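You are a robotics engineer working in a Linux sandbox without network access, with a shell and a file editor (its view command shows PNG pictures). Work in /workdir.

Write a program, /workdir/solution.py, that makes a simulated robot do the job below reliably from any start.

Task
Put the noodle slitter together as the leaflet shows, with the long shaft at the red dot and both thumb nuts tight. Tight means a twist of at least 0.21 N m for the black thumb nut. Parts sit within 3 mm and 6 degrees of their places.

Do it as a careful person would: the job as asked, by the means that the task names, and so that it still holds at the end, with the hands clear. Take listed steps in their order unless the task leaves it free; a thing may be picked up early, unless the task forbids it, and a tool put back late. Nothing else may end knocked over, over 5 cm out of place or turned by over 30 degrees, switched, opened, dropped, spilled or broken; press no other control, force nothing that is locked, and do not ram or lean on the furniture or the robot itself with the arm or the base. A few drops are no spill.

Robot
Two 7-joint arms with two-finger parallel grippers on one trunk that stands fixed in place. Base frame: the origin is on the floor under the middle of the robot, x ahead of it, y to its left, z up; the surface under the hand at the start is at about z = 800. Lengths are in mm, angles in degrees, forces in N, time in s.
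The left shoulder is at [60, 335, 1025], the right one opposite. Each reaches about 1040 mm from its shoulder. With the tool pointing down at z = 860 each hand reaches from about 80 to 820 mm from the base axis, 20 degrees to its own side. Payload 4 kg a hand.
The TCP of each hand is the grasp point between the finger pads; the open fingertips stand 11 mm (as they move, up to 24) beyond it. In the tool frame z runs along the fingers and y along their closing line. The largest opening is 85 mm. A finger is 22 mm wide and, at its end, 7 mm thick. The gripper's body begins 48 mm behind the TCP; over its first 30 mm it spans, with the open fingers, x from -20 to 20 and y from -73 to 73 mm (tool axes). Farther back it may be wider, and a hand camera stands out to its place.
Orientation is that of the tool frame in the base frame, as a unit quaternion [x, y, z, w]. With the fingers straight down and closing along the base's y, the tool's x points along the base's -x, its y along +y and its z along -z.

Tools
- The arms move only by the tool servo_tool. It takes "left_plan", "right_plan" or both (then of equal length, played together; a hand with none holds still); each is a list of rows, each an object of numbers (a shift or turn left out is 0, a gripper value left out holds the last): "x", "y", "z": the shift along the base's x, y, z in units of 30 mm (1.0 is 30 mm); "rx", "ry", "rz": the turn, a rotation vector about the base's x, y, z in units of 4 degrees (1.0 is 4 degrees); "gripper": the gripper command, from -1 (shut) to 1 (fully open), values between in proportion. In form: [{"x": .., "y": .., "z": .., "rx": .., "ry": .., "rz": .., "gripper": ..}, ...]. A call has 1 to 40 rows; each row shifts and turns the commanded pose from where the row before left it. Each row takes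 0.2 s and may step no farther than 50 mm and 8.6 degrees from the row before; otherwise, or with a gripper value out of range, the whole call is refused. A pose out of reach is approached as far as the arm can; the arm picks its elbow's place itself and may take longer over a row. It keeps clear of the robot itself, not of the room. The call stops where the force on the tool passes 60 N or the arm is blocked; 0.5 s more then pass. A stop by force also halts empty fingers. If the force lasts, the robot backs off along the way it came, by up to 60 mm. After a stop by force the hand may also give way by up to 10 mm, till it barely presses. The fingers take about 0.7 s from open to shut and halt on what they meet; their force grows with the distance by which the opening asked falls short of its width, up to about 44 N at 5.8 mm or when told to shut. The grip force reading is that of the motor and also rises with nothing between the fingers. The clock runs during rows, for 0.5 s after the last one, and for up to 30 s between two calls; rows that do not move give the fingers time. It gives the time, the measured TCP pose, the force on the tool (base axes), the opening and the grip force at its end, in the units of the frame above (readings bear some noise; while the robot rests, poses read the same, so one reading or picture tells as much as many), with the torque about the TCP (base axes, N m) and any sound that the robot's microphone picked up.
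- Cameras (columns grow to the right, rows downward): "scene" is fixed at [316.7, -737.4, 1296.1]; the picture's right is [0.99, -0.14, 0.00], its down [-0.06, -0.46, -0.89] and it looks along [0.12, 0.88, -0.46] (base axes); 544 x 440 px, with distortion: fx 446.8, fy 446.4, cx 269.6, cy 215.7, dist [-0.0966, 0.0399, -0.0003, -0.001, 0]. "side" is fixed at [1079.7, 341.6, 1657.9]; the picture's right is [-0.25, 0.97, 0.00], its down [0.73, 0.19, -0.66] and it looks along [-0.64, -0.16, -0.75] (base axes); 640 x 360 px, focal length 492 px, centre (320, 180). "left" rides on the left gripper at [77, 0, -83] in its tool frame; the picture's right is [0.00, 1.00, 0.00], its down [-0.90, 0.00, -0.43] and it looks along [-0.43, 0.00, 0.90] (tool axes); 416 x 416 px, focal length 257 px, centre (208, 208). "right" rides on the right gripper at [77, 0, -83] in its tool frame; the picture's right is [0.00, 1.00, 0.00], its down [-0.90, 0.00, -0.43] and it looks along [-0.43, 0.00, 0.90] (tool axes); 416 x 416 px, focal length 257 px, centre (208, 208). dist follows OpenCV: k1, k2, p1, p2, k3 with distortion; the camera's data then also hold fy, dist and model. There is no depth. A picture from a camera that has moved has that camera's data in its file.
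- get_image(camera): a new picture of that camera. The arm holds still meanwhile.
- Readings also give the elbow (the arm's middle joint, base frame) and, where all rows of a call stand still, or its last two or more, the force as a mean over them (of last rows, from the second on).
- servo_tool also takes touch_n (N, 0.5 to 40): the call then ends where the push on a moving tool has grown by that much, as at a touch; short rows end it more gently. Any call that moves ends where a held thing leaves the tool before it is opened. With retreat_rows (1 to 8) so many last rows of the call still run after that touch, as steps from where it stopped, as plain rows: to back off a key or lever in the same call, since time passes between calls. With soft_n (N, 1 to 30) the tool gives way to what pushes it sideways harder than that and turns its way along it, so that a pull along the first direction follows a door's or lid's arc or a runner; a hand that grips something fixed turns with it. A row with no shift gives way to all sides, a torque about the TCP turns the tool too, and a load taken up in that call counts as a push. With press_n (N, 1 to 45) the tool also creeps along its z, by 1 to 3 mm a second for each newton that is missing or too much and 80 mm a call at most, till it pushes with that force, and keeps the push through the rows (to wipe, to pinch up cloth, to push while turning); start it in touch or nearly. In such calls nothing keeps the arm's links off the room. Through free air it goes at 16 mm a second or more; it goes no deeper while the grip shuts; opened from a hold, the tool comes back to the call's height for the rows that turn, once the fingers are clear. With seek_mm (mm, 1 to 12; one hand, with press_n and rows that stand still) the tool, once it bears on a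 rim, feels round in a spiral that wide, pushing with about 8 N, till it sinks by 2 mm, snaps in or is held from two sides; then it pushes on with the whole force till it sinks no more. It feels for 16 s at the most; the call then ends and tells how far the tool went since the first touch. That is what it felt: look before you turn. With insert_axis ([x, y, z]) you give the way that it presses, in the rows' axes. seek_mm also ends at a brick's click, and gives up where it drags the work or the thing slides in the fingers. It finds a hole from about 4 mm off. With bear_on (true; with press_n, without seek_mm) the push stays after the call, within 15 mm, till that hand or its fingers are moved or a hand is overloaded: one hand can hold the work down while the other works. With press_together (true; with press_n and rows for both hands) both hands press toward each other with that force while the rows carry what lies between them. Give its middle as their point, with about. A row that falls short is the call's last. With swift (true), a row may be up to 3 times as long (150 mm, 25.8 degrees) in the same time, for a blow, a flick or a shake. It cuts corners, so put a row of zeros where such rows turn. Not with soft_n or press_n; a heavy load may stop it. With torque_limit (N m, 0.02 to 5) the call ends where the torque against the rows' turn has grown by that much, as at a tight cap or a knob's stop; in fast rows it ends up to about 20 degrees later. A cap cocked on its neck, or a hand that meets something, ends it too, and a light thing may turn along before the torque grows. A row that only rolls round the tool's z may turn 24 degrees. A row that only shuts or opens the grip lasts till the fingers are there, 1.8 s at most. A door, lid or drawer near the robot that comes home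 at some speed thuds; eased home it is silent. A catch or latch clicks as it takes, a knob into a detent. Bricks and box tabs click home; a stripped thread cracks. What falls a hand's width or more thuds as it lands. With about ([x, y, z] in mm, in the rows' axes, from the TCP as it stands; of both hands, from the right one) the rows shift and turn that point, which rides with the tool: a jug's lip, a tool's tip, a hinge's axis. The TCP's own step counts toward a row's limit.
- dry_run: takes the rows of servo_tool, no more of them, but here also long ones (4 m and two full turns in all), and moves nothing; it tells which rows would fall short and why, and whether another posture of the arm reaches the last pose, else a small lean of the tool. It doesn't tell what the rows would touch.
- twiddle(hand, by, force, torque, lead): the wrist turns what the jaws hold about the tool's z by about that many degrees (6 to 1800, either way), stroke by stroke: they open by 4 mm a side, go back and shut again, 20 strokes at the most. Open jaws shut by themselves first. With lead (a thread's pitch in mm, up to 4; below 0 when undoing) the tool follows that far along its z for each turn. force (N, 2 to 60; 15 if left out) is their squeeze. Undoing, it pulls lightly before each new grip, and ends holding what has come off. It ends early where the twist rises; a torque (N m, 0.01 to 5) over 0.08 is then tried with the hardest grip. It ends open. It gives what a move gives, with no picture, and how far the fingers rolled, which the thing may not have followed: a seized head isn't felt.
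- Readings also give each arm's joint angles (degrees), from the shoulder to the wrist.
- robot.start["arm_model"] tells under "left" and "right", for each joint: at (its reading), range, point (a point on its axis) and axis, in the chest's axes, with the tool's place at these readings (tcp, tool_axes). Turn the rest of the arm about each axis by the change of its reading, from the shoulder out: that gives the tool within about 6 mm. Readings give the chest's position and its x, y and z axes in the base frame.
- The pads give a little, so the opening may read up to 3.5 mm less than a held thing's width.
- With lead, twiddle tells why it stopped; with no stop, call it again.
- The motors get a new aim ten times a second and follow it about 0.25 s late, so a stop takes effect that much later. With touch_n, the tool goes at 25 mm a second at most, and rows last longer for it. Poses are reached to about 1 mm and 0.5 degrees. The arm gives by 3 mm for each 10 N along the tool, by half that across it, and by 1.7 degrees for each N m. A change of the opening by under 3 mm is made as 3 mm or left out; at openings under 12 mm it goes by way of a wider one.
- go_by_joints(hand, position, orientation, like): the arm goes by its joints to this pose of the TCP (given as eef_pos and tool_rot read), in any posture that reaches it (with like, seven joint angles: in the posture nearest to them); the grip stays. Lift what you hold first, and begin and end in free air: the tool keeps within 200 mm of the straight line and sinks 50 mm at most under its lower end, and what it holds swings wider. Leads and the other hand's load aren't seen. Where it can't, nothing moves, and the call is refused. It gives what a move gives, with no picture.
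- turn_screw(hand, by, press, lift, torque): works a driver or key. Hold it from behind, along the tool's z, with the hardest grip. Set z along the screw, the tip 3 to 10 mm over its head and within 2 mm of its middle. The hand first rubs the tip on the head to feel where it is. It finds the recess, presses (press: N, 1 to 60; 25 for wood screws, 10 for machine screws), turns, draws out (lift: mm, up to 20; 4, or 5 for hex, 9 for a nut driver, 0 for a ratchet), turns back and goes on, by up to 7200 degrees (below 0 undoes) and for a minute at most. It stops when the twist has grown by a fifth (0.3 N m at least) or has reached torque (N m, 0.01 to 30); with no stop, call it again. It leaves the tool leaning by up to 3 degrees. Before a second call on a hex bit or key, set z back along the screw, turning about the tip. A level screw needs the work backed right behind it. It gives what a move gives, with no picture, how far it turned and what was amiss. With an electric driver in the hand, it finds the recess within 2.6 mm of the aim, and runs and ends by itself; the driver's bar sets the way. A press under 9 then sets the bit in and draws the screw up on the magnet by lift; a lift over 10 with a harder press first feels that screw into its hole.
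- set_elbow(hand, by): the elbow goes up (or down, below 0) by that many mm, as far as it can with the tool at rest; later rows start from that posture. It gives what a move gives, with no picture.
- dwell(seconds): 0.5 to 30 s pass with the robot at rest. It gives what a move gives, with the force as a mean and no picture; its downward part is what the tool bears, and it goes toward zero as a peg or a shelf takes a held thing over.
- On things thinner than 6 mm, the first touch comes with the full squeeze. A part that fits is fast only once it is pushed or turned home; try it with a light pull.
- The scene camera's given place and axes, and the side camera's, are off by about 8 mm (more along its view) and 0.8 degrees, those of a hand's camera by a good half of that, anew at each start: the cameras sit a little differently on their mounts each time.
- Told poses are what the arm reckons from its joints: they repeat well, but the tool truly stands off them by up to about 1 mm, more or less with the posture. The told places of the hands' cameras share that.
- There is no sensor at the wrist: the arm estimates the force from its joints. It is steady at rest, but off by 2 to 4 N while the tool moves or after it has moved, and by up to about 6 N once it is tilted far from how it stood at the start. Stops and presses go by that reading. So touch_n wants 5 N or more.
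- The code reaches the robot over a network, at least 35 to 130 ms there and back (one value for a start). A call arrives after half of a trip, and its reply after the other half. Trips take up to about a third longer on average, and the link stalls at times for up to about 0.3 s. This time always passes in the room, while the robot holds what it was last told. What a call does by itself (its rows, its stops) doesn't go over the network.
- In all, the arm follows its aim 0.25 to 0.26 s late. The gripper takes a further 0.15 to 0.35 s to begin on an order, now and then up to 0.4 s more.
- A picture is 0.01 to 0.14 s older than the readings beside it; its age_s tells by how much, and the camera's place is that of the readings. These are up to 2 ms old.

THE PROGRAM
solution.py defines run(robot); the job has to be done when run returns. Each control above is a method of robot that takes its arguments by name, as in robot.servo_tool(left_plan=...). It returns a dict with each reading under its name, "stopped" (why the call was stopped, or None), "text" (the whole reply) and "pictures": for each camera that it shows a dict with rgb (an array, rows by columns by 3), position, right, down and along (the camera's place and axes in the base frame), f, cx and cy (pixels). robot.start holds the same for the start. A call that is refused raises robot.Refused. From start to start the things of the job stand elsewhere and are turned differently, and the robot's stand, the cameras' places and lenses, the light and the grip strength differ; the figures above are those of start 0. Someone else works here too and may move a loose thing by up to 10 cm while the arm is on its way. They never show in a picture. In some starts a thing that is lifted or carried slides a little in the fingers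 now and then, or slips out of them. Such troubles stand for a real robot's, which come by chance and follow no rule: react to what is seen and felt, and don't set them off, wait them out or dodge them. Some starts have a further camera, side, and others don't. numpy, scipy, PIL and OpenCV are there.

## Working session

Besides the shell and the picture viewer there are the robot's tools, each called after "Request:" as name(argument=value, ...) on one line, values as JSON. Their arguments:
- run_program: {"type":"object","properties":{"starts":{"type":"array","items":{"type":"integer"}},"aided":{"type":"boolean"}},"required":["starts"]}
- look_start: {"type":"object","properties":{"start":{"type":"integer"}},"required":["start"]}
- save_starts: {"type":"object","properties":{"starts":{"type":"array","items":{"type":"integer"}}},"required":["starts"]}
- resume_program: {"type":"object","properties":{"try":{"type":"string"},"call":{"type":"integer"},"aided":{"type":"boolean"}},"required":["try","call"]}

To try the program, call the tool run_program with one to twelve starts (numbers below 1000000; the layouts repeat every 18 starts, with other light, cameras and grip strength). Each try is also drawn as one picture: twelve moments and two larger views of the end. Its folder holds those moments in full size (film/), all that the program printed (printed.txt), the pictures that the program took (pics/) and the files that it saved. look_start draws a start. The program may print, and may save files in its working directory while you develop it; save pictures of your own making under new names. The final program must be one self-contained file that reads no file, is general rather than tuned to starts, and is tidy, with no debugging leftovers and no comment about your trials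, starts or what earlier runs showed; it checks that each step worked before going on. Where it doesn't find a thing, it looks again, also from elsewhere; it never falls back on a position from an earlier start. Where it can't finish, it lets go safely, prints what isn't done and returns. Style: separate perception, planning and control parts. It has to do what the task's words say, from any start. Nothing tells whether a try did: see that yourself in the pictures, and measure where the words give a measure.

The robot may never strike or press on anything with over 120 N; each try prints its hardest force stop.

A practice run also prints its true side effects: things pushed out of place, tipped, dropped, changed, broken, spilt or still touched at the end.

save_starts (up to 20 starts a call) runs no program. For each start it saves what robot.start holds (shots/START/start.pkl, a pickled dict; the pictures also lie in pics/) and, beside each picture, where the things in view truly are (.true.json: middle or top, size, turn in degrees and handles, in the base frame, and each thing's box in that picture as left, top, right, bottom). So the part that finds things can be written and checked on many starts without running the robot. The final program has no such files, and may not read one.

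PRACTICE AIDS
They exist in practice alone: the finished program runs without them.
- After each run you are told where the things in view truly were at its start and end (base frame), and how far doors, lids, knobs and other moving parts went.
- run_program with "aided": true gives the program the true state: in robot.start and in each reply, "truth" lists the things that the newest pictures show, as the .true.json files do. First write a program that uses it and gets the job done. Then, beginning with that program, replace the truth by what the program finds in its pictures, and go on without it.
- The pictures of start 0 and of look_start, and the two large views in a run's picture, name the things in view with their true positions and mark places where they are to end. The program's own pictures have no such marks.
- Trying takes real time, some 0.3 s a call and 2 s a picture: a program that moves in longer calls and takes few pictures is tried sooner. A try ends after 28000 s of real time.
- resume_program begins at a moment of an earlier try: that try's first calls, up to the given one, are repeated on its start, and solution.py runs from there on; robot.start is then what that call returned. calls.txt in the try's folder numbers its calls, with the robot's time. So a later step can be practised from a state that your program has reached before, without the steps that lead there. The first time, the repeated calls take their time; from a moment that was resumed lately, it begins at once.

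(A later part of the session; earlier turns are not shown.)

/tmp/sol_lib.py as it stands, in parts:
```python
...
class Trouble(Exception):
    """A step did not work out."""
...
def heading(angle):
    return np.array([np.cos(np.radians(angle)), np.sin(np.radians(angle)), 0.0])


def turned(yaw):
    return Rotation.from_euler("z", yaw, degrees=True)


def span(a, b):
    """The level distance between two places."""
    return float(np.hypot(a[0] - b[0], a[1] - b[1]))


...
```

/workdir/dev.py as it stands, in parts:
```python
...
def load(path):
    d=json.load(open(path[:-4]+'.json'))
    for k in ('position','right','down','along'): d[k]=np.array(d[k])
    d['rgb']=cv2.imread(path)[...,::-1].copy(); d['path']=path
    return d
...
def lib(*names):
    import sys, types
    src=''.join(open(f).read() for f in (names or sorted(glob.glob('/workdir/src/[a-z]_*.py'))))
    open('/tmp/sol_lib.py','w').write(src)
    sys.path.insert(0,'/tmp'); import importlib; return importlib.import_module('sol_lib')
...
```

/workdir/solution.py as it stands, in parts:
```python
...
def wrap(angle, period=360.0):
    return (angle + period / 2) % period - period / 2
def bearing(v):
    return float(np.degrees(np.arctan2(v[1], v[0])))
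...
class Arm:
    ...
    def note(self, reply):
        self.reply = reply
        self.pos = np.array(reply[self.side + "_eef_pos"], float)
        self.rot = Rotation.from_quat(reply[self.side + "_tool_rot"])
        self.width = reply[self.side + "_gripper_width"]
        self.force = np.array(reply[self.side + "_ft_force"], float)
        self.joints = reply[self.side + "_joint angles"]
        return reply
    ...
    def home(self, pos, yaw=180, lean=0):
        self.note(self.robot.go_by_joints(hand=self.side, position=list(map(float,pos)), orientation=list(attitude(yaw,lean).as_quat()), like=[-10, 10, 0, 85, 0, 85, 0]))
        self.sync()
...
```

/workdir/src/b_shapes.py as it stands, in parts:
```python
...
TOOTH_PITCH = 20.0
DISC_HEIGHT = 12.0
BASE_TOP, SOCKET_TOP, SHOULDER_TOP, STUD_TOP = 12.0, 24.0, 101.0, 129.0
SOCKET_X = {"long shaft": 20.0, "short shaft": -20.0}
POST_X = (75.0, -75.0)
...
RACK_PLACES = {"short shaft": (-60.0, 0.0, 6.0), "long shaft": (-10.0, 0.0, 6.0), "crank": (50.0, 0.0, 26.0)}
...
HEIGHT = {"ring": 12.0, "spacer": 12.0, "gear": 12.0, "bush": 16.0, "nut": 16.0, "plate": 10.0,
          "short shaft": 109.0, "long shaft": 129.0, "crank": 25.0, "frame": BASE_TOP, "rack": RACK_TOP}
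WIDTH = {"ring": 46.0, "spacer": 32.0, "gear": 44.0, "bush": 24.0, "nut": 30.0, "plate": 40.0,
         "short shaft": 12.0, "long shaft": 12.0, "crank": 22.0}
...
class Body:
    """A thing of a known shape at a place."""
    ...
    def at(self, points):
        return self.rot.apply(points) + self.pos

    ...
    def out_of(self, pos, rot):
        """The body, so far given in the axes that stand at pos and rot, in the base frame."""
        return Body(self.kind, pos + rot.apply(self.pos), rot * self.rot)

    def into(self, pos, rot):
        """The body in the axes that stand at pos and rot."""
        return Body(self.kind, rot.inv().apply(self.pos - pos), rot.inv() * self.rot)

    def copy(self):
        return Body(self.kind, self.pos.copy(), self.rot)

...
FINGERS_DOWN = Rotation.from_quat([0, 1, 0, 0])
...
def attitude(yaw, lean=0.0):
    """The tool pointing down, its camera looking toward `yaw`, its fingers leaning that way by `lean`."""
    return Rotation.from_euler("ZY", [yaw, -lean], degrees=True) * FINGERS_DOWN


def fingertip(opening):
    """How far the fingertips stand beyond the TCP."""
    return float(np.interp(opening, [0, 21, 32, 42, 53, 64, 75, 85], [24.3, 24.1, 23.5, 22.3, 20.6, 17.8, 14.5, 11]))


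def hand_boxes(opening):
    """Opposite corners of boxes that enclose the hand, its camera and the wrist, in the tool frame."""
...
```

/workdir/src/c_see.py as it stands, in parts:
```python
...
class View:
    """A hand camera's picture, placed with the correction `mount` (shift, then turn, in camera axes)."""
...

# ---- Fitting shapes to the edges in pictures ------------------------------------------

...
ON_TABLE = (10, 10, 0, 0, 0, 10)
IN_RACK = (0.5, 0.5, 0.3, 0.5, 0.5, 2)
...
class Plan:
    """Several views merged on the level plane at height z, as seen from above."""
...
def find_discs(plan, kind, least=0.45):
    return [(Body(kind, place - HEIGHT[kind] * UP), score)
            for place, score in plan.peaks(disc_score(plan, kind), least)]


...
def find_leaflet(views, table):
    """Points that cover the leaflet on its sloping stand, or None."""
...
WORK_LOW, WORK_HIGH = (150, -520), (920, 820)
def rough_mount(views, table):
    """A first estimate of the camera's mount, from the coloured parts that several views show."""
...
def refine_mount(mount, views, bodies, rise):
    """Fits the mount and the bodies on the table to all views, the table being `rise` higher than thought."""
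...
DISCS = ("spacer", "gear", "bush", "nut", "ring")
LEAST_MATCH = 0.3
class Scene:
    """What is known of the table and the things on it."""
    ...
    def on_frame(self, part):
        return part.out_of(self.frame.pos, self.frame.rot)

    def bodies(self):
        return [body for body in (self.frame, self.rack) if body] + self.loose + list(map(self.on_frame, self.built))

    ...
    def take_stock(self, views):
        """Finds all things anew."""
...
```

```bash
cd /workdir && cat >> src/c_see.py <<'EOF'

    def refit_frame(self, view, held=None):
        """Fits the frame to a close view; tells whether it is still about where it was."""
        others = self.bodies() + ([held] if held else [])
        before = self.frame.copy()
        if fit(self.frame, [view], ON_TABLE, others) > LEAST_MATCH:
            return True
        self.frame.pos, self.frame.rot = before.pos, before.rot
        return False

    def refit_loose(self, part, view):
        """Fits a loose part to a close view; tells whether it is still about where it was."""
        others = self.bodies()
        if part.kind in DISCS:
            plan = Plan([view], part.pos - 70, part.pos + 70, part.top[2], 0.8)
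            near = [body for body, _ in find_discs(plan, part.kind, 0.35) if span(body.pos, part.pos) < 20]
            if not near:
                return False
            part.pos = near[0].pos
            if part.kind == "gear":
                find_teeth(part, view, others)
        elif part.kind in RACK_PLACES:
            placed = [(body, body.into(self.rack.pos, self.rack.rot)) for body in self.loose if body.kind in RACK_PLACES]
            if fit(self.rack, [view], ON_TABLE, others) < LEAST_MATCH:
                return False
            for body, place in placed:
                moved = place.out_of(self.rack.pos, self.rack.rot)
                body.pos, body.rot = moved.pos, moved.rot
            return fit(part, [view], IN_RACK, others, reaches=(2, 1.5, 1, 1)) > LEAST_MATCH
        return fit(part, [view], ON_TABLE, others) > LEAST_MATCH


def find_teeth(gear, view, others):
    """Turns the gear about its axis till its teeth match the picture best."""
    start = gear.rot

    def rating(turn):
        gear.rot = start * turned(turn)
        return fit(gear.copy(), [view], (0.5, 0.5, 0, 0, 0, 1), [body for body in others if body is not gear],
                   reaches=(1.5, 1))

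    gear.rot = start * turned(max(np.arange(-TOOTH_PITCH / 2, TOOTH_PITCH / 2, 2.0), key=rating))


EOF
cat > src/d_plan.py <<'EOF'
# ======================================================================================
# Planning
# ======================================================================================

SHOULDERS = {"left": np.array([60.0, 335.0, 1025.0]), "right": np.array([60.0, -335.0, 1025.0])}
WRIST_BACK, WRIST_REACH, LEAST_REACH = 309.5, 715.0, 190.0
HOVER = 60.0
CROSSING = 160.0
TIP_LEVEL = {"ring": 3.0, "spacer": 3.0, "gear": 3.0, "bush": 9.5, "nut": 5.5, "plate": 2.5,
             "short shaft": 79.0, "long shaft": 93.0, "crank": 10.0}


def leaflet_steps():
    """The parts in the leaflet's order, each at its place in the frame's axes."""
    short, long = SOCKET_X["short shaft"], SOCKET_X["long shaft"]
    steps = [("short shaft", short, BASE_TOP), ("long shaft", long, BASE_TOP)]
    for level in range(5):
        ring, spacer = (long, short) if level % 2 else (short, long)
        z = SOCKET_TOP + level * DISC_HEIGHT
        steps += [("ring", ring, z), ("spacer", spacer, z)]
    steps += [("gear", x, SOCKET_TOP + 5 * DISC_HEIGHT) for x in (short, long)]
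    steps += [("plate", 0.0, SHOULDER_TOP)]
    steps += [("bush", x, BUSH_LEVEL) for x in (short, long)]
    steps += [("nut", x, SHOULDER_TOP + HEIGHT["plate"]) for x in POST_X]
    steps += [("crank", long, CRANK_LEVEL)]
    return [Body(kind, np.array([x, 0.0, z]), turned(-90 if kind == "crank" else 0)) for kind, x, z in steps]


@dataclass
class Pose:
    """A place of the TCP, with the tool's yaw and lean."""
    pos: np.ndarray
    yaw: float
    lean: float = 0.0

    @property
    def rot(self):
        return attitude(self.yaw, self.lean)

    def shifted(self, shift):
        return Pose(self.pos + shift, self.yaw, self.lean)

    def raised(self, height):
        return self.shifted(height * UP)

    def toward(self, other, share):
        return Pose(*(a + share * (b - a) for a, b in
                      ((self.pos, other.pos), (self.yaw, other.yaw), (self.lean, other.lean))))

    def steps_to(self, other, pace):
        """Evenly spaced poses up to the other one, each within one row of the last."""
        turn = np.hypot(other.yaw - self.yaw, other.lean - self.lean)
        count = int(max(1, np.ceil(np.linalg.norm(other.pos - self.pos) / pace), np.ceil(turn / 7.0)))
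        return [self.toward(other, (k + 1) / count) for k in range(count)]


def wrist_turn(side, pose):
    """How far the last joint stands from the middle of its range."""
    return wrap(pose.yaw - bearing(pose.pos - SHOULDERS[side]) - 180)


def unwound(side, pose):
    """The same pose, its yaw counted the way that the last joint gets there."""
    return Pose(pose.pos, bearing(pose.pos - SHOULDERS[side]) + 180 + wrist_turn(side, pose), pose.lean)


def wrist_place(side, pose):
    return pose.pos - pose.rot.apply([0, 0, WRIST_BACK]) - SHOULDERS[side]


def in_reach(side, pose):
    wrist = wrist_place(side, pose)
    return (np.linalg.norm(wrist) <= WRIST_REACH and np.hypot(*wrist[:2]) >= LEAST_REACH
            and abs(wrist_turn(side, pose)) <= 155)


def drawn_in(side, pose):
    """The pose, drawn toward the shoulder if it is too far away."""
    wrist = wrist_place(side, pose)
    excess = np.hypot(*wrist[:2]) - np.sqrt(max(WRIST_REACH ** 2 - wrist[2] ** 2, 0))
    return pose.shifted(-max(excess, 0) * heading(bearing(wrist)))


def clearance(pose, boxes, obstacles):
    """The least distance from the boxes, which ride with the tool, to the obstacles."""
    near = obstacles[np.linalg.norm(obstacles[:, :2] - pose.pos[:2], axis=1) < 200]
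    if not len(near):
        return 100.0
    points = pose.rot.inv().apply(near - pose.pos)[:, None]
    outside = np.maximum(np.maximum(boxes[:, 0] - points, points - boxes[:, 1]), 0)
    return float(np.sqrt((outside ** 2).sum(2).min()))


def route(side, start, goal, boxes, obstacles, table):
    """Poses that lead up, across above all things, and down to the goal."""
    goal = unwound(side, goal)
    hang = boxes[:, 1, 2].max()
    height = max(start.pos[2], goal.pos[2], table + CROSSING + hang)
    while True:
        corners = [pose.raised(height - pose.pos[2]) for pose in (start, goal)]
        ends = [drawn_in(side, pose) for pose in corners]
        across = ends[0].steps_to(ends[1], 45)
        if height > table + 340 or all(clearance(pose, boxes, obstacles) > 12 for pose in across):
            break
        height += 20
    up, down = start.steps_to(corners[0], 30), corners[1].steps_to(goal, 30)
    return [drawn_in(side, pose) for pose in up] + across + [drawn_in(side, pose) for pose in down[:-1]] + [goal]


def grasp_pose(part, yaw, lean=0.0):
    """The tool's pose when its shut fingers hold the part."""
    tool = attitude(yaw, lean)
    tips = part.at((0, 0, TIP_LEVEL[part.kind] + 11 * abs(np.sin(np.radians(lean)))))
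    return Pose(tips - tool.apply([0, 0, fingertip(WIDTH[part.kind])]), yaw, lean)


def grasp_opening(part):
    return WIDTH[part.kind] + 18


def grasp_yaws(part):
    if part.kind == "plate":
        return [part.yaw, part.yaw + 180]
    if part.kind == "crank":
        return [part.yaw + turn + skew for turn in (0, 180) for skew in (0, -12, 12)]
    if part.kind == "gear":
        return part.yaw + np.arange(0, 360, TOOTH_PITCH)
    return np.arange(0, 360, 15.0)


def plan_grasp(side, part, scene, leans=(0.0,), allowed=lambda yaw: True):
    """The grasp that leaves the hand the most room, and that room; None if the arm has no grasp."""
    obstacles, boxes = scene.obstacles(but=part), hand_boxes(grasp_opening(part))
    best = None
    for lean in leans:
        for yaw in filter(allowed, grasp_yaws(part)):
            pose = grasp_pose(part, yaw, lean)
            if in_reach(side, pose) and in_reach(side, pose.raised(HOVER)):
                room = min(clearance(pose.raised(height), boxes, obstacles) for height in (0, HOVER / 2, HOVER))
                merit = min(room, 20) - abs(wrist_turn(side, pose)) / 60 - abs(lean) / 4
                if best is None or merit > best[0]:
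                    best = merit, pose, room
    return best and best[1:]


def tool_for(load, pos, yaw):
    """The tool's pose, at this yaw, that sets the held thing upright at pos."""
    axis = load.rot.apply(UP)
    lean = float(np.degrees(np.arctan2(-axis[0], -axis[2])))
    return Pose(pos - attitude(yaw, lean).apply(load.pos), yaw, lean)


def frame_yaw(side, frame):
    """The tool's yaw for work at the frame: the fingers close across it."""
    return min((frame.yaw, frame.yaw + 180), key=lambda yaw: abs(wrist_turn(side, Pose(frame.pos, yaw))))


def free_spot(scene, near, sides):
    """A bare place on the table, close to `near`, that these arms reach."""
    obstacles = scene.obstacles()
    bulk = np.where(obstacles[:, 2] > scene.table + 40, 70.0, 0.0)
    outline = scene.outline.astype(np.float32)
    best, spot = -np.inf, None
    for x in np.arange(WORK_LOW[0], WORK_HIGH[0], 15.0):
        for y in np.arange(WORK_LOW[1], WORK_HIGH[1], 15.0):
            place = np.array([x, y, scene.table])
            if (cv2.pointPolygonTest(outline, (float(x), float(y)), True) > 90
                    and all(260 < span(place, SHOULDERS[side]) < 640 for side in sides)):
                room = (np.linalg.norm(obstacles[:, :2] - place[:2], axis=1) - bulk).min()
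                merit = min(room, 65) - span(place, near) / 50
                if merit > best:
                    best, spot = merit, place
    if spot is None:
        raise Trouble("there is no bare place on the table")
    return spot


EOF
cat > src/e_act.py <<'EOF'
# ======================================================================================
# Control
# ======================================================================================

TABLE_GUESS = 800.0
TOUCH = 8.0
READY_JOINTS = [-10, 10, 0, 85, 0, 85, 0]
PARKED = {"left": Pose(np.array([330.0, 520.0, 1120.0]), 180), "right": Pose(np.array([330.0, -480.0, 1120.0]), 180)}
OVERVIEWS = {"right": [(330, -280), (590, -280)],
             "left": [(330, 560), (590, 560), (590, 280), (590, 0), (330, 0), (330, 280)]}
TURNED_VIEWS = {"right": [(400, -120, 210, yaw, 0) for yaw in (90, 180, 290)],
                "left": [(420, 200, 200, yaw, 0) for yaw in (290, 200, 110, 20)] + [(560, 200, 230, 15, 25)]}


class Arm:
    """One arm with its gripper and its camera."""

    def __init__(self, robot, side):
        self.robot, self.side = robot, side
        self.mount = np.zeros(6)
        self.load = None
        self.read(robot.start)

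    def read(self, reply):
        self.pos = np.array(reply[self.side + "_eef_pos"], float)
        self.rot = Rotation.from_quat(reply[self.side + "_tool_rot"])
        self.opening = float(reply[self.side + "_gripper_width"])
        self.force = np.array(reply[self.side + "_ft_force"], float)
        return reply

    @property
    def pose(self):
        yaw, pitch, _ = (self.rot * FINGERS_DOWN.inv()).as_euler("ZYX", degrees=True)
        return unwound(self.side, Pose(self.pos, yaw, -pitch))

    @property
    def held(self):
        return self.load and self.load.out_of(self.pos, self.rot)

    def hold(self, body):
        self.load = body.into(self.pos, self.rot)

    def boxes(self):
        boxes = hand_boxes(self.opening)
        if self.load:
            hull = self.load.hull()
            boxes = np.vstack([boxes, [(hull.min(0), hull.max(0))]])
        return boxes

    def use(self, control, **arguments):
        return self.read(getattr(self.robot, control)(hand=self.side, **arguments))

    def play(self, rows, **options):
        """Plays the rows; gives the reason if they were stopped."""
        for first in range(0, len(rows), 40):
            reply = self.read(self.robot.servo_tool(**{self.side + "_plan": rows[first:first + 40]}, **options))
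            if reply["stopped"]:
                return reply["stopped"]
        return None

    def follow(self, poses, opening=None, rest=1, **options):
        rows, pos, rot = [], self.pos, self.rot
        for pose in poses:
            values = np.r_[(pose.pos - pos) / 30, (pose.rot * rot.inv()).as_rotvec(degrees=True) / 4]
            rows.append(dict(zip(("x", "y", "z", "rx", "ry", "rz"), map(float, values))))
            pos, rot = pose.pos, pose.rot
        if opening is not None:
            rows[-1]["gripper"] = opening / 42.5 - 1
        return self.play(rows + [{}] * rest, **options)

    def go(self, goal, pace=30.0, **options):
        """Moves straight to the goal; gives the reason if it was stopped."""
        start = self.pose
        goal = Pose(goal.pos, start.yaw + wrap(goal.yaw - start.yaw), goal.lean)
        return self.follow(start.steps_to(goal, pace), **options)

    def feel(self, goal, pace=5.0, force=TOUCH):
        """Moves gently to the goal; tells whether it touched something on the way."""
        return bool(self.go(goal, pace, rest=0, touch_n=force))

    def line_up(self, goal, within=0.35):
        """Comes down onto the goal, again if it misses it sideways."""
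        for _ in range(4):
            self.go(goal, 10)
            if span(self.pos, goal.pos) < within and abs(wrap(self.pose.yaw - goal.yaw)) < within:
                return
            self.go(goal.raised(4), 10)
        self.go(goal, 10)

    def grip(self, opening):
        self.play([{"gripper": opening / 42.5 - 1}, {}])

    def look(self):
        picture = self.robot.get_image(camera=self.side)["pictures"][self.side]
        return View(picture, self.mount, self.pos, self.opening)


class Fitter:
    """Carries out the job: the left arm assembles, the right one fetches what lies too far away."""

    def __init__(self, robot):
        self.arms = {side: Arm(robot, side) for side in ("right", "left")}
        self.arm = self.arms["left"]
        self.scene = Scene(TABLE_GUESS)
        self.steps = leaflet_steps()

    # ---- Getting about ----------------------------------------------------------------

    def travel(self, arm, goal, opening=None):
        for other in self.arms.values():
            if other is not arm and span(other.pos, PARKED[other.side].pos) > 30:
                self.cross(other, PARKED[other.side])
        self.cross(arm, goal, opening)

    def cross(self, arm, goal, opening=None):
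        poses = route(arm.side, arm.pose, goal, arm.boxes(), self.scene.obstacles(), self.scene.table)
        stopped = arm.follow(poses, opening, rest=2)
        self.check_grip(arm)
        if stopped:
            raise Trouble(f"the {arm.side} arm was stopped: {stopped}")

    def check_grip(self, arm):
        if arm.load and arm.opening < WIDTH[arm.load.kind] - 5:
            kind, arm.load = arm.load.kind, None
            raise Trouble(f"the {kind} slipped out of the fingers")

    # ---- Looking round ----------------------------------------------------------------

    def tour(self, arm, turned_views=False):
        stops = [(x, y, 300, 180, -25) for x, y in OVERVIEWS[arm.side]] + turned_views * TURNED_VIEWS[arm.side]
        views = []
        for x, y, height, yaw, lean in stops:
            self.travel(arm, Pose(np.array([x, y, self.scene.table + height]), yaw, lean), 85)
            views.append(arm.look())
        return views

    def get_ready(self):
        """Brings the arms into a known posture, finds all things and calibrates the cameras on them."""
        scene = self.scene
        for side, arm in self.arms.items():
            arm.use("go_by_joints", position=PARKED[side].pos.tolist(), orientation=PARKED[side].rot.as_quat().tolist(),
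                    like=READY_JOINTS)
        views = {side: self.tour(arm, True) for side, arm in self.arms.items()}
        self.travel(self.arm, Pose(np.array([420.0, 200.0, scene.table + 230]), 180), 20)
        for side, arm in self.arms.items():
            arm.mount, scene.table = rough_mount(views[side], TABLE_GUESS)
        leaflet = find_leaflet(views["left"], scene.table)
        if leaflet is not None:
            scene.leaflet = leaflet
        scene.take_stock(views["left"] + views["right"])
        rise = self.feel_table() - scene.table
        self.arm.mount = refine_mount(self.arm.mount, views["left"], scene.bodies(), rise)
        scene.table += rise
        scene.leaflet += rise * UP
        helper = self.arms["right"]
        helper.mount = refine_mount(helper.mount, views["right"], [body.copy() for body in scene.bodies()], 0.0)
        scene.take_stock(views["left"] + views["right"])

    def feel_table(self):
        arm = self.arm
        above = Pose(free_spot(self.scene, arm.pos, ["left"]) + (fingertip(20) + 30) * UP, 180)
        self.travel(arm, above)
        if not arm.feel(above.raised(-55), 2, 6):
            raise Trouble("the table is not where the pictures show it")
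        height = arm.pos[2] - fingertip(arm.opening)
        arm.go(above)
        return height

    def survey(self):
        self.scene.take_stock([view for arm in self.arms.values() for view in self.tour(arm)])

    # ---- Picking up -------------------------------------------------------------------

    def pick(self, arm, part, grasp):
        scene = self.scene
        self.travel(arm, grasp.raised(HOVER), grasp_opening(part))
        skew = grasp.yaw - part.yaw
        if not scene.refit_loose(part, arm.look()):
            raise Trouble(f"the {part.kind} is not where it was")
        yaw = part.yaw + skew if part.kind in ("plate", "crank", "gear") else grasp.yaw
        grasp = grasp_pose(part, yaw, grasp.lean)
        arm.go(grasp.raised(25))
        if arm.feel(grasp):
            raise Trouble(f"the fingers met something beside the {part.kind}")
        arm.grip(0)
        if abs(arm.opening + 1.5 - WIDTH[part.kind]) > 3.5:
            raise Trouble(f"the fingers missed the {part.kind}")
        arm.hold(part)
        arm.load.pos[1] = 0.0
        scene.loose.remove(part)
        arm.go(arm.pose.raised(30), 10)
        self.check_grip(arm)

    def inspect_load(self, arm, view):
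        """Measures how the thing sits in the fingers."""
        body = arm.held
        if body.kind == "gear":
            find_teeth(body, view, [])
        spin = 3 if body.kind == "gear" else 0.3
        if fit(body, [view], (1.5, 0.5, 1.5, 0.2, 2, spin), yaw=arm.pose.yaw) < LEAST_MATCH:
            raise Trouble(f"the {body.kind} does not sit well in the fingers")
        arm.hold(body)

    def set_down(self, arm, spot, yaw):
        goal = tool_for(arm.load, spot, yaw)
        self.travel(arm, goal.raised(20))
        arm.feel(goal.raised(-4), 3)
        body = arm.held
        self.release(arm)
        self.scene.loose.append(Body(body.kind, np.r_[body.pos[:2], self.scene.table], turned(body.yaw)))
        arm.go(arm.pose.raised(40))

    def release(self, arm):
        arm.grip(min(arm.opening + 16, 85))
        arm.load = None

    def fetch(self, kind):
        """Takes a part of this kind into the left hand; the right arm or a leaning hand brings a far one nearer."""
        scene = self.scene
        parts = sorted((part for part in scene.loose if part.kind == kind),
                       key=lambda part: span(part.pos, scene.frame.pos))
        if not parts:
            raise Trouble(f"no {kind} is in sight")
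        for part in parts:
            plan = plan_grasp("left", part, scene)
            if plan and plan[1] > 2:
                return self.pick(self.arm, part, plan[0])
        plans = [(plan, side) for side in self.arms
                 if (plan := plan_grasp(side, parts[0], scene, (0, -8, -16, -24, 8, 16)))]
        if not plans:
            raise Trouble(f"the {kind} is out of reach")
        (grasp, _), side = max(plans, key=lambda entry: min(entry[0][1], 10) - abs(entry[0][0].lean) / 4)
        arm = self.arms[side]
        self.pick(arm, parts[0], grasp)
        spot = free_spot(scene, parts[0].pos, {side, "left"})
        self.set_down(arm, spot, bearing(spot - SHOULDERS[side]) + 180)
        part = scene.loose[-1]
        plan = plan_grasp("left", part, scene)
        if not plan:
            raise Trouble(f"the {kind} is out of reach")
        return self.pick(self.arm, part, plan[0])

    # ---- Fitting parts ----------------------------------------------------------------

    def sight(self, place, level, ahead=0.0, aside=0.0, yaw=None):
        """Holds the load above its place, and measures both it and the frame in one picture."""
        arm, scene = self.arm, self.scene
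        yaw = frame_yaw("left", scene.frame) if yaw is None else yaw
        above = scene.frame.at((*place.pos[:2], level)) + ahead * heading(yaw) + aside * heading(yaw + 90)
        self.travel(arm, tool_for(arm.load, above, yaw))
        view = arm.look()
        self.inspect_load(arm, view)
        if not scene.refit_frame(view, arm.held):
            raise Trouble("the frame is not where it was")
        return view

    def shaft_top(self, place, view):
        """The middle of the top of the shaft that runs through this place."""
        scene = self.scene
        shaft = scene.on_frame(next(part for part in scene.built if "shaft" in part.kind
                                    and span(part.pos, place.pos) < 5))
        return shaft.top

    def over(self, point):
        return tool_for(self.arm.load, point, frame_yaw("left", self.scene.frame))

    def fit_shaft(self, place):
        arm, frame = self.arm, self.scene.frame
        self.sight(place, SOCKET_TOP + 20)
        seat = self.over(frame.at(place.pos))
        mouth = SOCKET_TOP - BASE_TOP
        arm.go(seat.raised(mouth + 12))
        arm.line_up(seat.raised(mouth + 3))
        arm.feel(seat.raised(-4), 2)
        if arm.pos[2] > seat.pos[2] + 4:
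            arm.play([{}] * 3, press_n=10, seek_mm=4)
        if arm.pos[2] > seat.pos[2] + 3:
            raise Trouble(f"the {place.kind} did not go into its socket")
        self.release(arm)
        arm.go(arm.pose.raised(45))

    def fit_disc(self, place):
        arm, frame = self.arm, self.scene.frame
        view = self.sight(place, CROSSING, ahead=30)
        top = self.shaft_top(place, view)
        entry = self.over(top)
        lowest = max(self.over(frame.at(place.pos)).pos[2] - 3, top[2] - 43)
        arm.go(entry.raised(frame.pos[2] + CROSSING - 5 - top[2]))
        arm.line_up(entry.raised(3), 0.6)
        arm.feel(entry.raised(lowest - entry.pos[2]))
        self.release(arm)
        arm.go(entry.raised(20))

    def check_part(self, place):
        arm, scene = self.arm, self.scene
        yaw = frame_yaw("left", scene.frame)
        self.travel(arm, Pose(scene.frame.at((*place.pos[:2], CROSSING + 15)) + 25 * heading(yaw + 90), yaw), 85)
        view = arm.look()
        scene.built.append(place)
        scene.refit_frame(view)
        part = scene.on_frame(place)
        fit(part, [view], (1, 1, 2, 1, 1, 5), scene.bodies()[:-1])

    def assemble(self):
        for place in self.steps[len(self.scene.built):]:
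            self.fetch(place.kind)
            if "shaft" in place.kind:
                self.fit_shaft(place)
            elif place.kind in ("ring", "spacer", "gear"):
                self.fit_disc(place)
            else:
                return
            self.check_part(place)


def run(robot):
    fitter = Fitter(robot)
    try:
        fitter.get_ready()
        fitter.assemble()
    except Trouble as trouble:
        print("Not done:", trouble)
EOF
sed -i 's/^SOCKET_X = /BUSH_LEVEL, CRANK_LEVEL = 103.0, 121.0\nSOCKET_X = /' src/b_shapes.py
cat > debug_tail.py <<'EOF'


# ---------------------------------------------------------------- DEV ONLY
import pickle, traceback, sys, time as _time
np.set_printoptions(precision=2, suppress=True, linewidth=200)
_D = {"n": 0, "fitter": None, "looks": [], "quiet": 0, "crops": 0}
def _pack(b): return None if b is None else (b.kind, b.pos.tolist(), b.rot.as_quat().tolist())
def _unpack(t): return None if t is None else Body(t[0], np.array(t[1]), Rotation.from_quat(t[2]))
def _state(f):
    s = f.scene
    return dict(table=s.table, outline=None if s.outline is None else s.outline.tolist(), frame=_pack(s.frame), rack=_pack(s.rack),
                leaflet=s.leaflet.round(1).tolist(), loose=[_pack(b) for b in s.loose], built=[_pack(b) for b in s.built],
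                mounts={k: a.mount.tolist() for k, a in f.arms.items()}, loads={k: _pack(a.load) for k, a in f.arms.items()})
def _restore(f, d):
    s = f.scene
    s.table, s.outline, s.frame, s.rack = d["table"], np.array(d["outline"]), _unpack(d["frame"]), _unpack(d["rack"])
    s.leaflet = np.array(d["leaflet"]).reshape(-1, 3); s.loose = [_unpack(b) for b in d["loose"]]; s.built = [_unpack(b) for b in d["built"]]
    for k, a in f.arms.items(): a.mount = np.array(d["mounts"][k]); a.load = _unpack(d["loads"][k])
class _Robot:
    def __init__(self, robot): self._r = robot; self.start = robot.start; self.Refused = robot.Refused
    def __getattr__(self, name):
        def call(**k):
            r = getattr(self._r, name)(**k); _D["n"] += 1
            if "clock" in r: _D["clock"] = r["clock"]
            opts = {a: b for a, b in k.items() if not a.endswith("_plan") and a not in ("position", "orientation", "like", "camera")}
            side = k.get("hand") or ("left" if "left_plan" in k else "right")
            if name != "get_image" and (opts or r.get("stopped")):
                print(f"  #{_D['n']} {name} {opts} pos {r[side+'_eef_pos']} F {r[side+'_ft_force']} T {r[side+'_wrist_torque']} w {r[side+'_gripper_width']} stop={r.get('stopped')}")
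                if name in ("twiddle",) or "seek_mm" in k or "torque_limit" in k: print("     TEXT", " | ".join(l for l in r["text"].split("\n") if not l.startswith(("left_", "right_", "chest", "clock")))[:400])
            elif name != "get_image" and "sound" in r.get("text", "").lower():
                print(f"  #{_D['n']} SOUND", [l for l in r["text"].split("\n") if "sound" in l.lower()])
            return r
        return call
_look = Arm.look
def _look2(self):
    v = _look(self); v.n = _D["n"]
    pic = dict(rgb=np.asarray(v.raw["rgb"]), **{k: v.raw[k] for k in ("position", "right", "down", "along", "f", "cx", "cy")})
    pic["rgb"] = cv2.imencode(".png", pic["rgb"])[1].tobytes()
    with open("looks.pkl", "ab") as fh:
        pickle.dump(dict(n=v.n, side=self.side, pic=pic, pos=self.pos, rot=self.rot.as_quat(), opening=self.opening, state=_state(_D["fitter"]), why=sys._getframe(1).f_code.co_name), fh)
    return v
Arm.look = _look2
_vinit = View.__init__
def _vinit2(self, picture, *a): self.raw = picture; _vinit(self, picture, *a)
View.__init__ = _vinit2
_fit = fit
def fit(body, views, leeway, others=(), **k):
    b0 = body.copy(); m = _fit(body, views, leeway, others, **k)
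    why = sys._getframe(1).f_code.co_name
    if len(views) == 1 and why not in ("rating", "<lambda>", "<listcomp>", "<genexpr>"):
        print(f"  fit#{views[0].n} {why} {body.kind} m={m:.2f} pos {body.pos} d {body.pos-b0.pos} yaw {body.yaw:.1f} ({wrap(body.yaw-b0.yaw):+.1f}) tilt {body.tilt:.1f}")
        with open("fits.pkl", "ab") as fh: pickle.dump(dict(n=views[0].n, why=why, before=_pack(b0), after=_pack(body), m=m, others=[_pack(o) for o in others if o is not body]), fh)
    return m
_grip = Arm.grip
def _grip2(self, opening):
    _grip(self, opening); print(f"  #{_D['n']} grip {opening:.0f} -> {self.opening} pos {self.pos} F {self.force}")
Arm.grip = _grip2
_line = Arm.line_up
def _line2(self, goal, *a, **k):
    n = _D["n"]; _line(self, goal, *a, **k); print(f"  #{_D['n']} line_up in {_D['n']-n}: err {self.pos-goal.pos} yaw {wrap(self.pose.yaw-goal.yaw):.2f} lean {goal.lean:.1f}")
Arm.line_up = _line2
_fetch = Fitter.fetch
def _fetch2(self, kind, *a, **k):
    print(f"== call {_D['n']} t={_D.get('clock')} step {len(self.scene.built)} {kind}")
    with open("states.pkl", "ab") as fh: pickle.dump((_D["n"], _state(self)), fh)
    return _fetch(self, kind, *a, **k)
Fitter.fetch = _fetch2
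_stock = Scene.take_stock
def _stock2(self, views, *a, **k):
    _stock(self, views, *a, **k)
    print("  stock", f"table {self.table:.1f}", self.frame and (self.frame.pos, round(self.frame.yaw, 1)), len(self.loose), "built", len(self.built))
Scene.take_stock = _stock2
_tinit = Trouble.__init__
def _tinit2(self, *a): print(f"!! TROUBLE at call {_D['n']}:", *a); _tinit(self, *a)
Trouble.__init__ = _tinit2
_finit = Fitter.__init__
def _finit2(self, robot):
    _finit(self, robot); _D["fitter"] = self
    if _RESUME:
        _D["n"] = _RESUME[0]; _restore(self, _RESUME[1]); self.get_ready = lambda: None
Fitter.__init__ = _finit2
_run = run
def run(robot):
    try: _run(_Robot(robot))
    except Exception: traceback.print_exc(file=sys.stdout)
    print("END calls", _D["n"], "t", _D.get("clock"))
EOF
cat > build.py <<'EOF'
#!/usr/bin/env python3
"""build.py final | build.py dev [run_folder call] [extra.py]"""
import sys, glob, pickle
src=''.join(open(f).read() for f in sorted(glob.glob('/workdir/src/[a-z]_*.py')))
a=sys.argv[1:]
if a[0]=='dev':
    extra=''.join(open(x).read() for x in a if x.endswith('.py')); a=[x for x in a if not x.endswith('.py')]
    res=None
    if len(a)>1:
        fh=open(f'/workdir/runs/{a[1]}/states.pkl','rb')
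        while True:
            try: n,st=pickle.load(fh)
            except EOFError: break
            if n==int(a[2]): res=(n,st)
        assert res
    src+='\n'+extra+f'\n_RESUME = {res!r}\n'.replace('np.float64','float')+open('/workdir/debug_tail.py').read()
compile(src,'solution.py','exec')
open('/workdir/solution.py','w').write(src)
EOF
python3 build.py dev && python3 -m pyflakes solution.py 2>/dev/null | head
```

```text
(no output)
```

Request:
run_program(starts=[0,3])

```text
start 0: the program ran to its end; ended at 475 s after 251 calls; force stops 0; side effects: none; picture: runs/008_start0/film.png
truly, at the start (base frame, mm): slitter frame middle [541.0, 163.0, 865.0], turned -45.0 degrees; short shaft middle [582.0, 546.0, 861.0], turned -71.0 degrees; long shaft middle [598.0, 498.0, 871.0], turned -71.0 degrees; steel slitting ring middle [489.0, 529.0, 806.0], turned 142.0 degrees; blue spacer middle [708.0, -89.0, 806.0], turned 47.0 degrees; steel slitting ring middle [368.0, 583.0, 806.0], turned 44.0 degrees; blue spacer middle [391.0, 139.0, 806.0], turned 16.0 degrees; steel slitting ring middle [313.0, 341.0, 806.0], turned -176.0 degrees; blue spacer middle [522.0, -183.0, 806.0], turned -134.0 degrees; steel slitting ring middle [394.0, 57.0, 806.0], turned 100.0 degrees; blue spacer middle [339.0, -236.0, 806.0], turned 144.0 degrees; steel slitting ring middle [560.0, 628.0, 806.0], turned 157.0 degrees; blue spacer middle [317.0, 178.0, 806.0], turned 18.0 degrees; red gear middle [362.0, -84.0, 806.0], turned -10.0 degrees; red gear middle [406.0, -276.0, 806.0], turned -110.0 degrees; bearing plate middle [542.0, -47.0, 805.0], turned 92.0 degrees
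truly, at the end (base frame, mm): slitter frame middle [541.0, 163.0, 865.0], turned -45.0 degrees; short shaft middle [528.0, 177.0, 869.0], turned -71.0 degrees; long shaft middle [557.0, 150.0, 879.0], turned -131.0 degrees; steel slitting ring middle [528.0, 177.0, 856.0], turned 66.0 degrees; blue spacer middle [528.0, 177.0, 869.0], turned 78.0 degrees; steel slitting ring middle [383.0, -27.0, 806.0], turned 140.0 degrees; blue spacer middle [556.0, 149.0, 832.0], turned -3.0 degrees; steel slitting ring middle [556.0, 150.0, 844.0], turned 140.0 degrees; blue spacer middle [360.0, -178.0, 806.0], turned -153.0 degrees; steel slitting ring middle [528.0, 177.0, 832.0], turned 98.0 degrees; blue spacer middle [500.0, -55.0, 806.0], turned -22.0 degrees; steel slitting ring middle [528.0, 177.0, 881.0], turned 36.0 degrees; blue spacer middle [527.0, 177.0, 844.0], turned 19.0 degrees; red gear middle [362.0, -84.0, 806.0], turned -10.0 degrees; red gear middle [406.0, -276.0, 806.0], turned -110.0 degrees; bearing plate middle [542.0, -47.0, 805.0], turned 92.0 degrees
5] F [-0.2 -0.5  0.4]
  fit#215 refit_frame frame m=0.64 pos [541.8  163.18 800.09] d [-0.37  0.41  0.  ] yaw -45.5 (+0.1) tilt 0.0
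  fit#215 check_part spacer m=0.75 pos [528.17 177.07 861.96] d [ 0.39 -0.37  1.87] yaw -45.5 (-0.0) tilt 0.2
== call 215 t=404.0 step 10 ring
  fit#217 refit_loose ring m=0.65 pos [559.73 628.13 800.09] d [ 0.21 -0.07  0.  ] yaw -0.0 (-0.0) tilt 0.0
  #219 servo_tool {'touch_n': 8.0} pos [559.7, 628.4, 824.1] F [0.3, -0.8, 0.5] T [-0.07, 0.09, 0.05] w 64.4 stop=None
  #220 grip 0 -> 45.5 pos [559.7 628.  824.9] F [ 0.1 -0.8  0.5]
  fit#223 inspect_load ring m=0.69 pos [506.24 198.55 959.67] d [-0.01  0.64 -0.12] yaw -120.3 (-0.0) tilt 2.0
  fit#223 refit_frame frame m=0.70 pos [541.71 163.06 800.09] d [-0.09 -0.12  0.  ] yaw -45.3 (+0.2) tilt 0.0
  #229 line_up in 5: err [-0.24 -0.33  0.01] yaw 0.26 lean 1.8
  #230 servo_tool {'touch_n': 8.0} pos [528.9, 176.2, 899.8] F [0.6, 0.7, 1.9] T [-0.11, 0.0, 0.09] w 45.5 stop=stopped in row 12 (left hand): the force on the tool changed by as much as was asked; the commanded pose now lies on the row's line, as far along as the tool got
  #231 grip 62 -> 61.6 pos [528.9 176.1 899.8] F [0.7 0.6 1.1]
  fit#234 refit_frame frame m=0.66 pos [541.59 163.32 800.09] d [-0.12  0.25  0.  ] yaw -45.5 (-0.2) tilt 0.0
  fit#234 check_part ring m=0.80 pos [528.62 177.68 872.09] d [ 1.04  0.09 -0.  ] yaw -45.5 (+0.0) tilt 0.7
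== call 234 t=436.2 step 11 spacer
  fit#237 refit_loose spacer m=0.68 pos [ 521.13 -183.67  800.09] d [-1.27 -1.07  0.  ] yaw 0.0 (+0.0) tilt 0.0
  #239 servo_tool {'touch_n': 8.0} pos [520.7, -183.8, 826.6] F [2.1, 0.0, 1.0] T [-0.16, 0.39, 0.13] w 50.0 stop=None
  #240 grip 0 -> 31.8 pos [ 520.8 -183.6  826.9] F [2.1 0.  1. ]
  #243 servo_tool {'touch_n': 8.0} pos [450.3, -160.1, 826.9] F [1.8, 1.4, 2.1] T [-0.25, 0.32, -0.02] w 31.8 stop=stopped in row 8 (right hand): the force on the tool changed by as much as was asked; the commanded pose now lies on the row's line, as far along as the tool got
  #244 grip 48 -> 47.6 pos [ 450.3 -160.1  826.9] F [1.8 1.6 1.6]
  fit#248 refit_loose spacer m=0.80 pos [ 452.02 -159.45  800.09] d [-1.17  0.88  0.  ] yaw -20.9 (-0.0) tilt 0.0
  #250 servo_tool {'touch_n': 8.0} pos [452.1, -159.9, 826.3] F [-0.2, -0.1, 1.2] T [-0.09, -0.19, -0.02] w 50.4 stop=None
  #251 grip 0 -> 0.0 pos [ 451.9 -159.6  826.6] F [-0.2 -0.2  1.3]
!! TROUBLE at call 251: the fingers missed the spacer
Not done: the fingers missed the spacer
END calls 251 t 474.8

start 3: the program ran to its end; ended at 532 s after 281 calls; force stops 0; side effects: cassette plate is still touched; picture: runs/008_start3/film.png
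truly, at the start (base frame, mm): slitter frame middle [429.0, 92.0, 865.0], turned 78.0 degrees; short shaft middle [484.0, 576.0, 861.0], turned -86.0 degrees; long shaft middle [488.0, 526.0, 871.0], turned -86.0 degrees; steel slitting ring middle [606.0, 327.0, 806.0], turned -63.0 degrees; blue spacer middle [442.0, -119.0, 806.0], turned -53.0 degrees; steel slitting ring middle [399.0, 525.0, 806.0], turned -124.0 degrees; blue spacer middle [265.0, 7.0, 806.0], turned -66.0 degrees; steel slitting ring middle [244.0, 606.0, 806.0], turned 11.0 degrees; blue spacer middle [320.0, 115.0, 806.0], turned 104.0 degrees; steel slitting ring middle [387.0, 380.0, 806.0], turned 149.0 degrees; blue spacer middle [438.0, 268.0, 806.0], turned 68.0 degrees; steel slitting ring middle [578.0, 404.0, 806.0], turned -11.0 degrees; blue spacer middle [479.0, -198.0, 806.0], turned -169.0 degrees; red gear middle [582.0, 101.0, 806.0], turned 96.0 degrees; red gear middle [370.0, -160.0, 806.0], turned -48.0 degrees; bearing plate middle [580.0, -44.0, 805.0], turned -92.0 degrees
truly, at the end (base frame, mm): slitter frame middle [429.0, 92.0, 865.0], turned 78.0 degrees; short shaft middle [425.0, 72.0, 869.0], turned 95.0 degrees; long shaft middle [434.0, 112.0, 879.0], turned 141.0 degrees; steel slitting ring middle [434.0, 112.0, 844.0], turned 44.0 degrees; blue spacer middle [425.0, 73.0, 869.0], turned -110.0 degrees; steel slitting ring middle [434.0, 111.0, 869.0], turned 102.0 degrees; blue spacer middle [434.0, 111.0, 857.0], turned -111.0 degrees; steel slitting ring middle [425.0, 73.0, 881.0], turned -151.0 degrees; blue spacer middle [433.0, 112.0, 832.0], turned 65.0 degrees; steel slitting ring middle [425.0, 72.0, 832.0], turned 76.0 degrees; blue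 spacer middle [425.0, 72.0, 844.0], turned -21.0 degrees; steel slitting ring middle [425.0, 73.0, 856.0], turned -115.0 degrees; blue spacer middle [434.0, 111.0, 881.0], turned 132.0 degrees; red gear middle [425.0, 73.0, 893.0], turned 52.0 degrees; red gear middle [434.0, 112.0, 893.0], turned -89.0 degrees; bearing plate middle [580.0, -44.0, 835.0], turned -92.0 degrees
 {'touch_n': 8.0} pos [583.3, 100.2, 824.9] F [1.7, 0.0, 1.2] T [-0.04, 0.15, 0.06] w 62.4 stop=None
  #250 grip 0 -> 44.4 pos [583.4 100.2 825.4] F [1.6 0.1 1.2]
  fit#253 inspect_load gear m=0.45 pos [432.11 102.   960.41] d [0.21 0.54 0.12] yaw -41.8 (-0.7) tilt 2.2
  fit#253 refit_frame frame m=0.55 pos [429.45  91.55 800.49] d [ 0.07 -0.02  0.  ] yaw 77.2 (-0.2) tilt 0.0
  #255 line_up in 1: err [ 0.37  0.39 -0.46] yaw 0.11 lean 1.8
  #256 servo_tool {'touch_n': 8.0} pos [425.3, 71.3, 912.5] F [0.2, 1.8, 1.1] T [-0.12, -0.11, -0.03] w 44.4 stop=stopped in row 9 (left hand): the force on the tool changed by as much as was asked; the commanded pose now lies on the row's line, as far along as the tool got
  #257 grip 60 -> 60.0 pos [425.3  71.2 912.5] F [0.2 1.3 0. ]
  fit#260 refit_frame frame m=0.59 pos [430.01  92.4  800.49] d [0.56 0.85 0.  ] yaw 77.9 (+0.7) tilt 0.0
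  fit#260 check_part gear m=0.44 pos [426.17  73.3  885.39] d [0.36 0.45 0.91] yaw 77.6 (-0.3) tilt 0.2
== call 260 t=498.3 step 13 gear
  fit#262 refit_loose gear m=0.45 pos [ 369.46 -160.74  800.49] d [-0.33  1.64  0.  ] yaw -1.5 (-0.6) tilt 0.0
  #264 servo_tool {'touch_n': 8.0} pos [369.4, -160.5, 825.9] F [3.0, 0.1, 0.6] T [0.01, 0.42, -0.08] w 62.0 stop=None
  #265 grip 0 -> 44.0 pos [ 369.3 -160.5  826.2] F [2.8 0.2 0.7]
  fit#268 inspect_load gear m=0.47 pos [440.74 141.89 960.4 ] d [ 0.08  0.21 -0.09] yaw -48.3 (-0.3) tilt 2.0
  fit#268 refit_frame frame m=0.69 pos [429.57  91.92 800.49] d [-0.44 -0.48  0.  ] yaw 77.7 (-0.1) tilt 0.0
  #270 line_up in 1: err [ 0.38 -0.04 -0.48] yaw -0.18 lean 1.9
  #271 servo_tool {'touch_n': 8.0} pos [434.3, 110.3, 913.5] F [0.5, 1.1, 1.8] T [-0.18, 0.12, 0.04] w 44.0 stop=stopped in row 13 (left hand): the force on the tool changed by as much as was asked; the commanded pose now lies on the row's line, as far along as the tool got
  #272 grip 60 -> 60.4 pos [434.  111.2 913.7] F [ 0.7 -0.1  1.2]
  fit#275 refit_frame frame m=0.65 pos [429.43  91.75 800.49] d [-0.14 -0.18  0.  ] yaw 77.3 (-0.4) tilt 0.0
  fit#275 check_part gear m=0.42 pos [434.26 111.89 885.11] d [0.44 0.64 0.63] yaw 77.6 (+0.3) tilt 0.1
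== call 275 t=522.0 step 14 plate
  fit#277 refit_loose plate m=0.66 pos [580.34 -45.32 802.49] d [ 0.95 -0.94  0.  ] yaw 87.6 (-0.2) tilt 0.0
  #279 servo_tool {'touch_n': 8.0} pos [579.7, -45.6, 826.8] F [0.9, 1.9, 0.0] T [-0.26, 0.07, 0.07] w 58.4 stop=None
  #280 grip 0 -> 39.6 pos [580.  -45.2 827.5] F [1.8 1.3 1.8]
END calls 281 t 531.5
```

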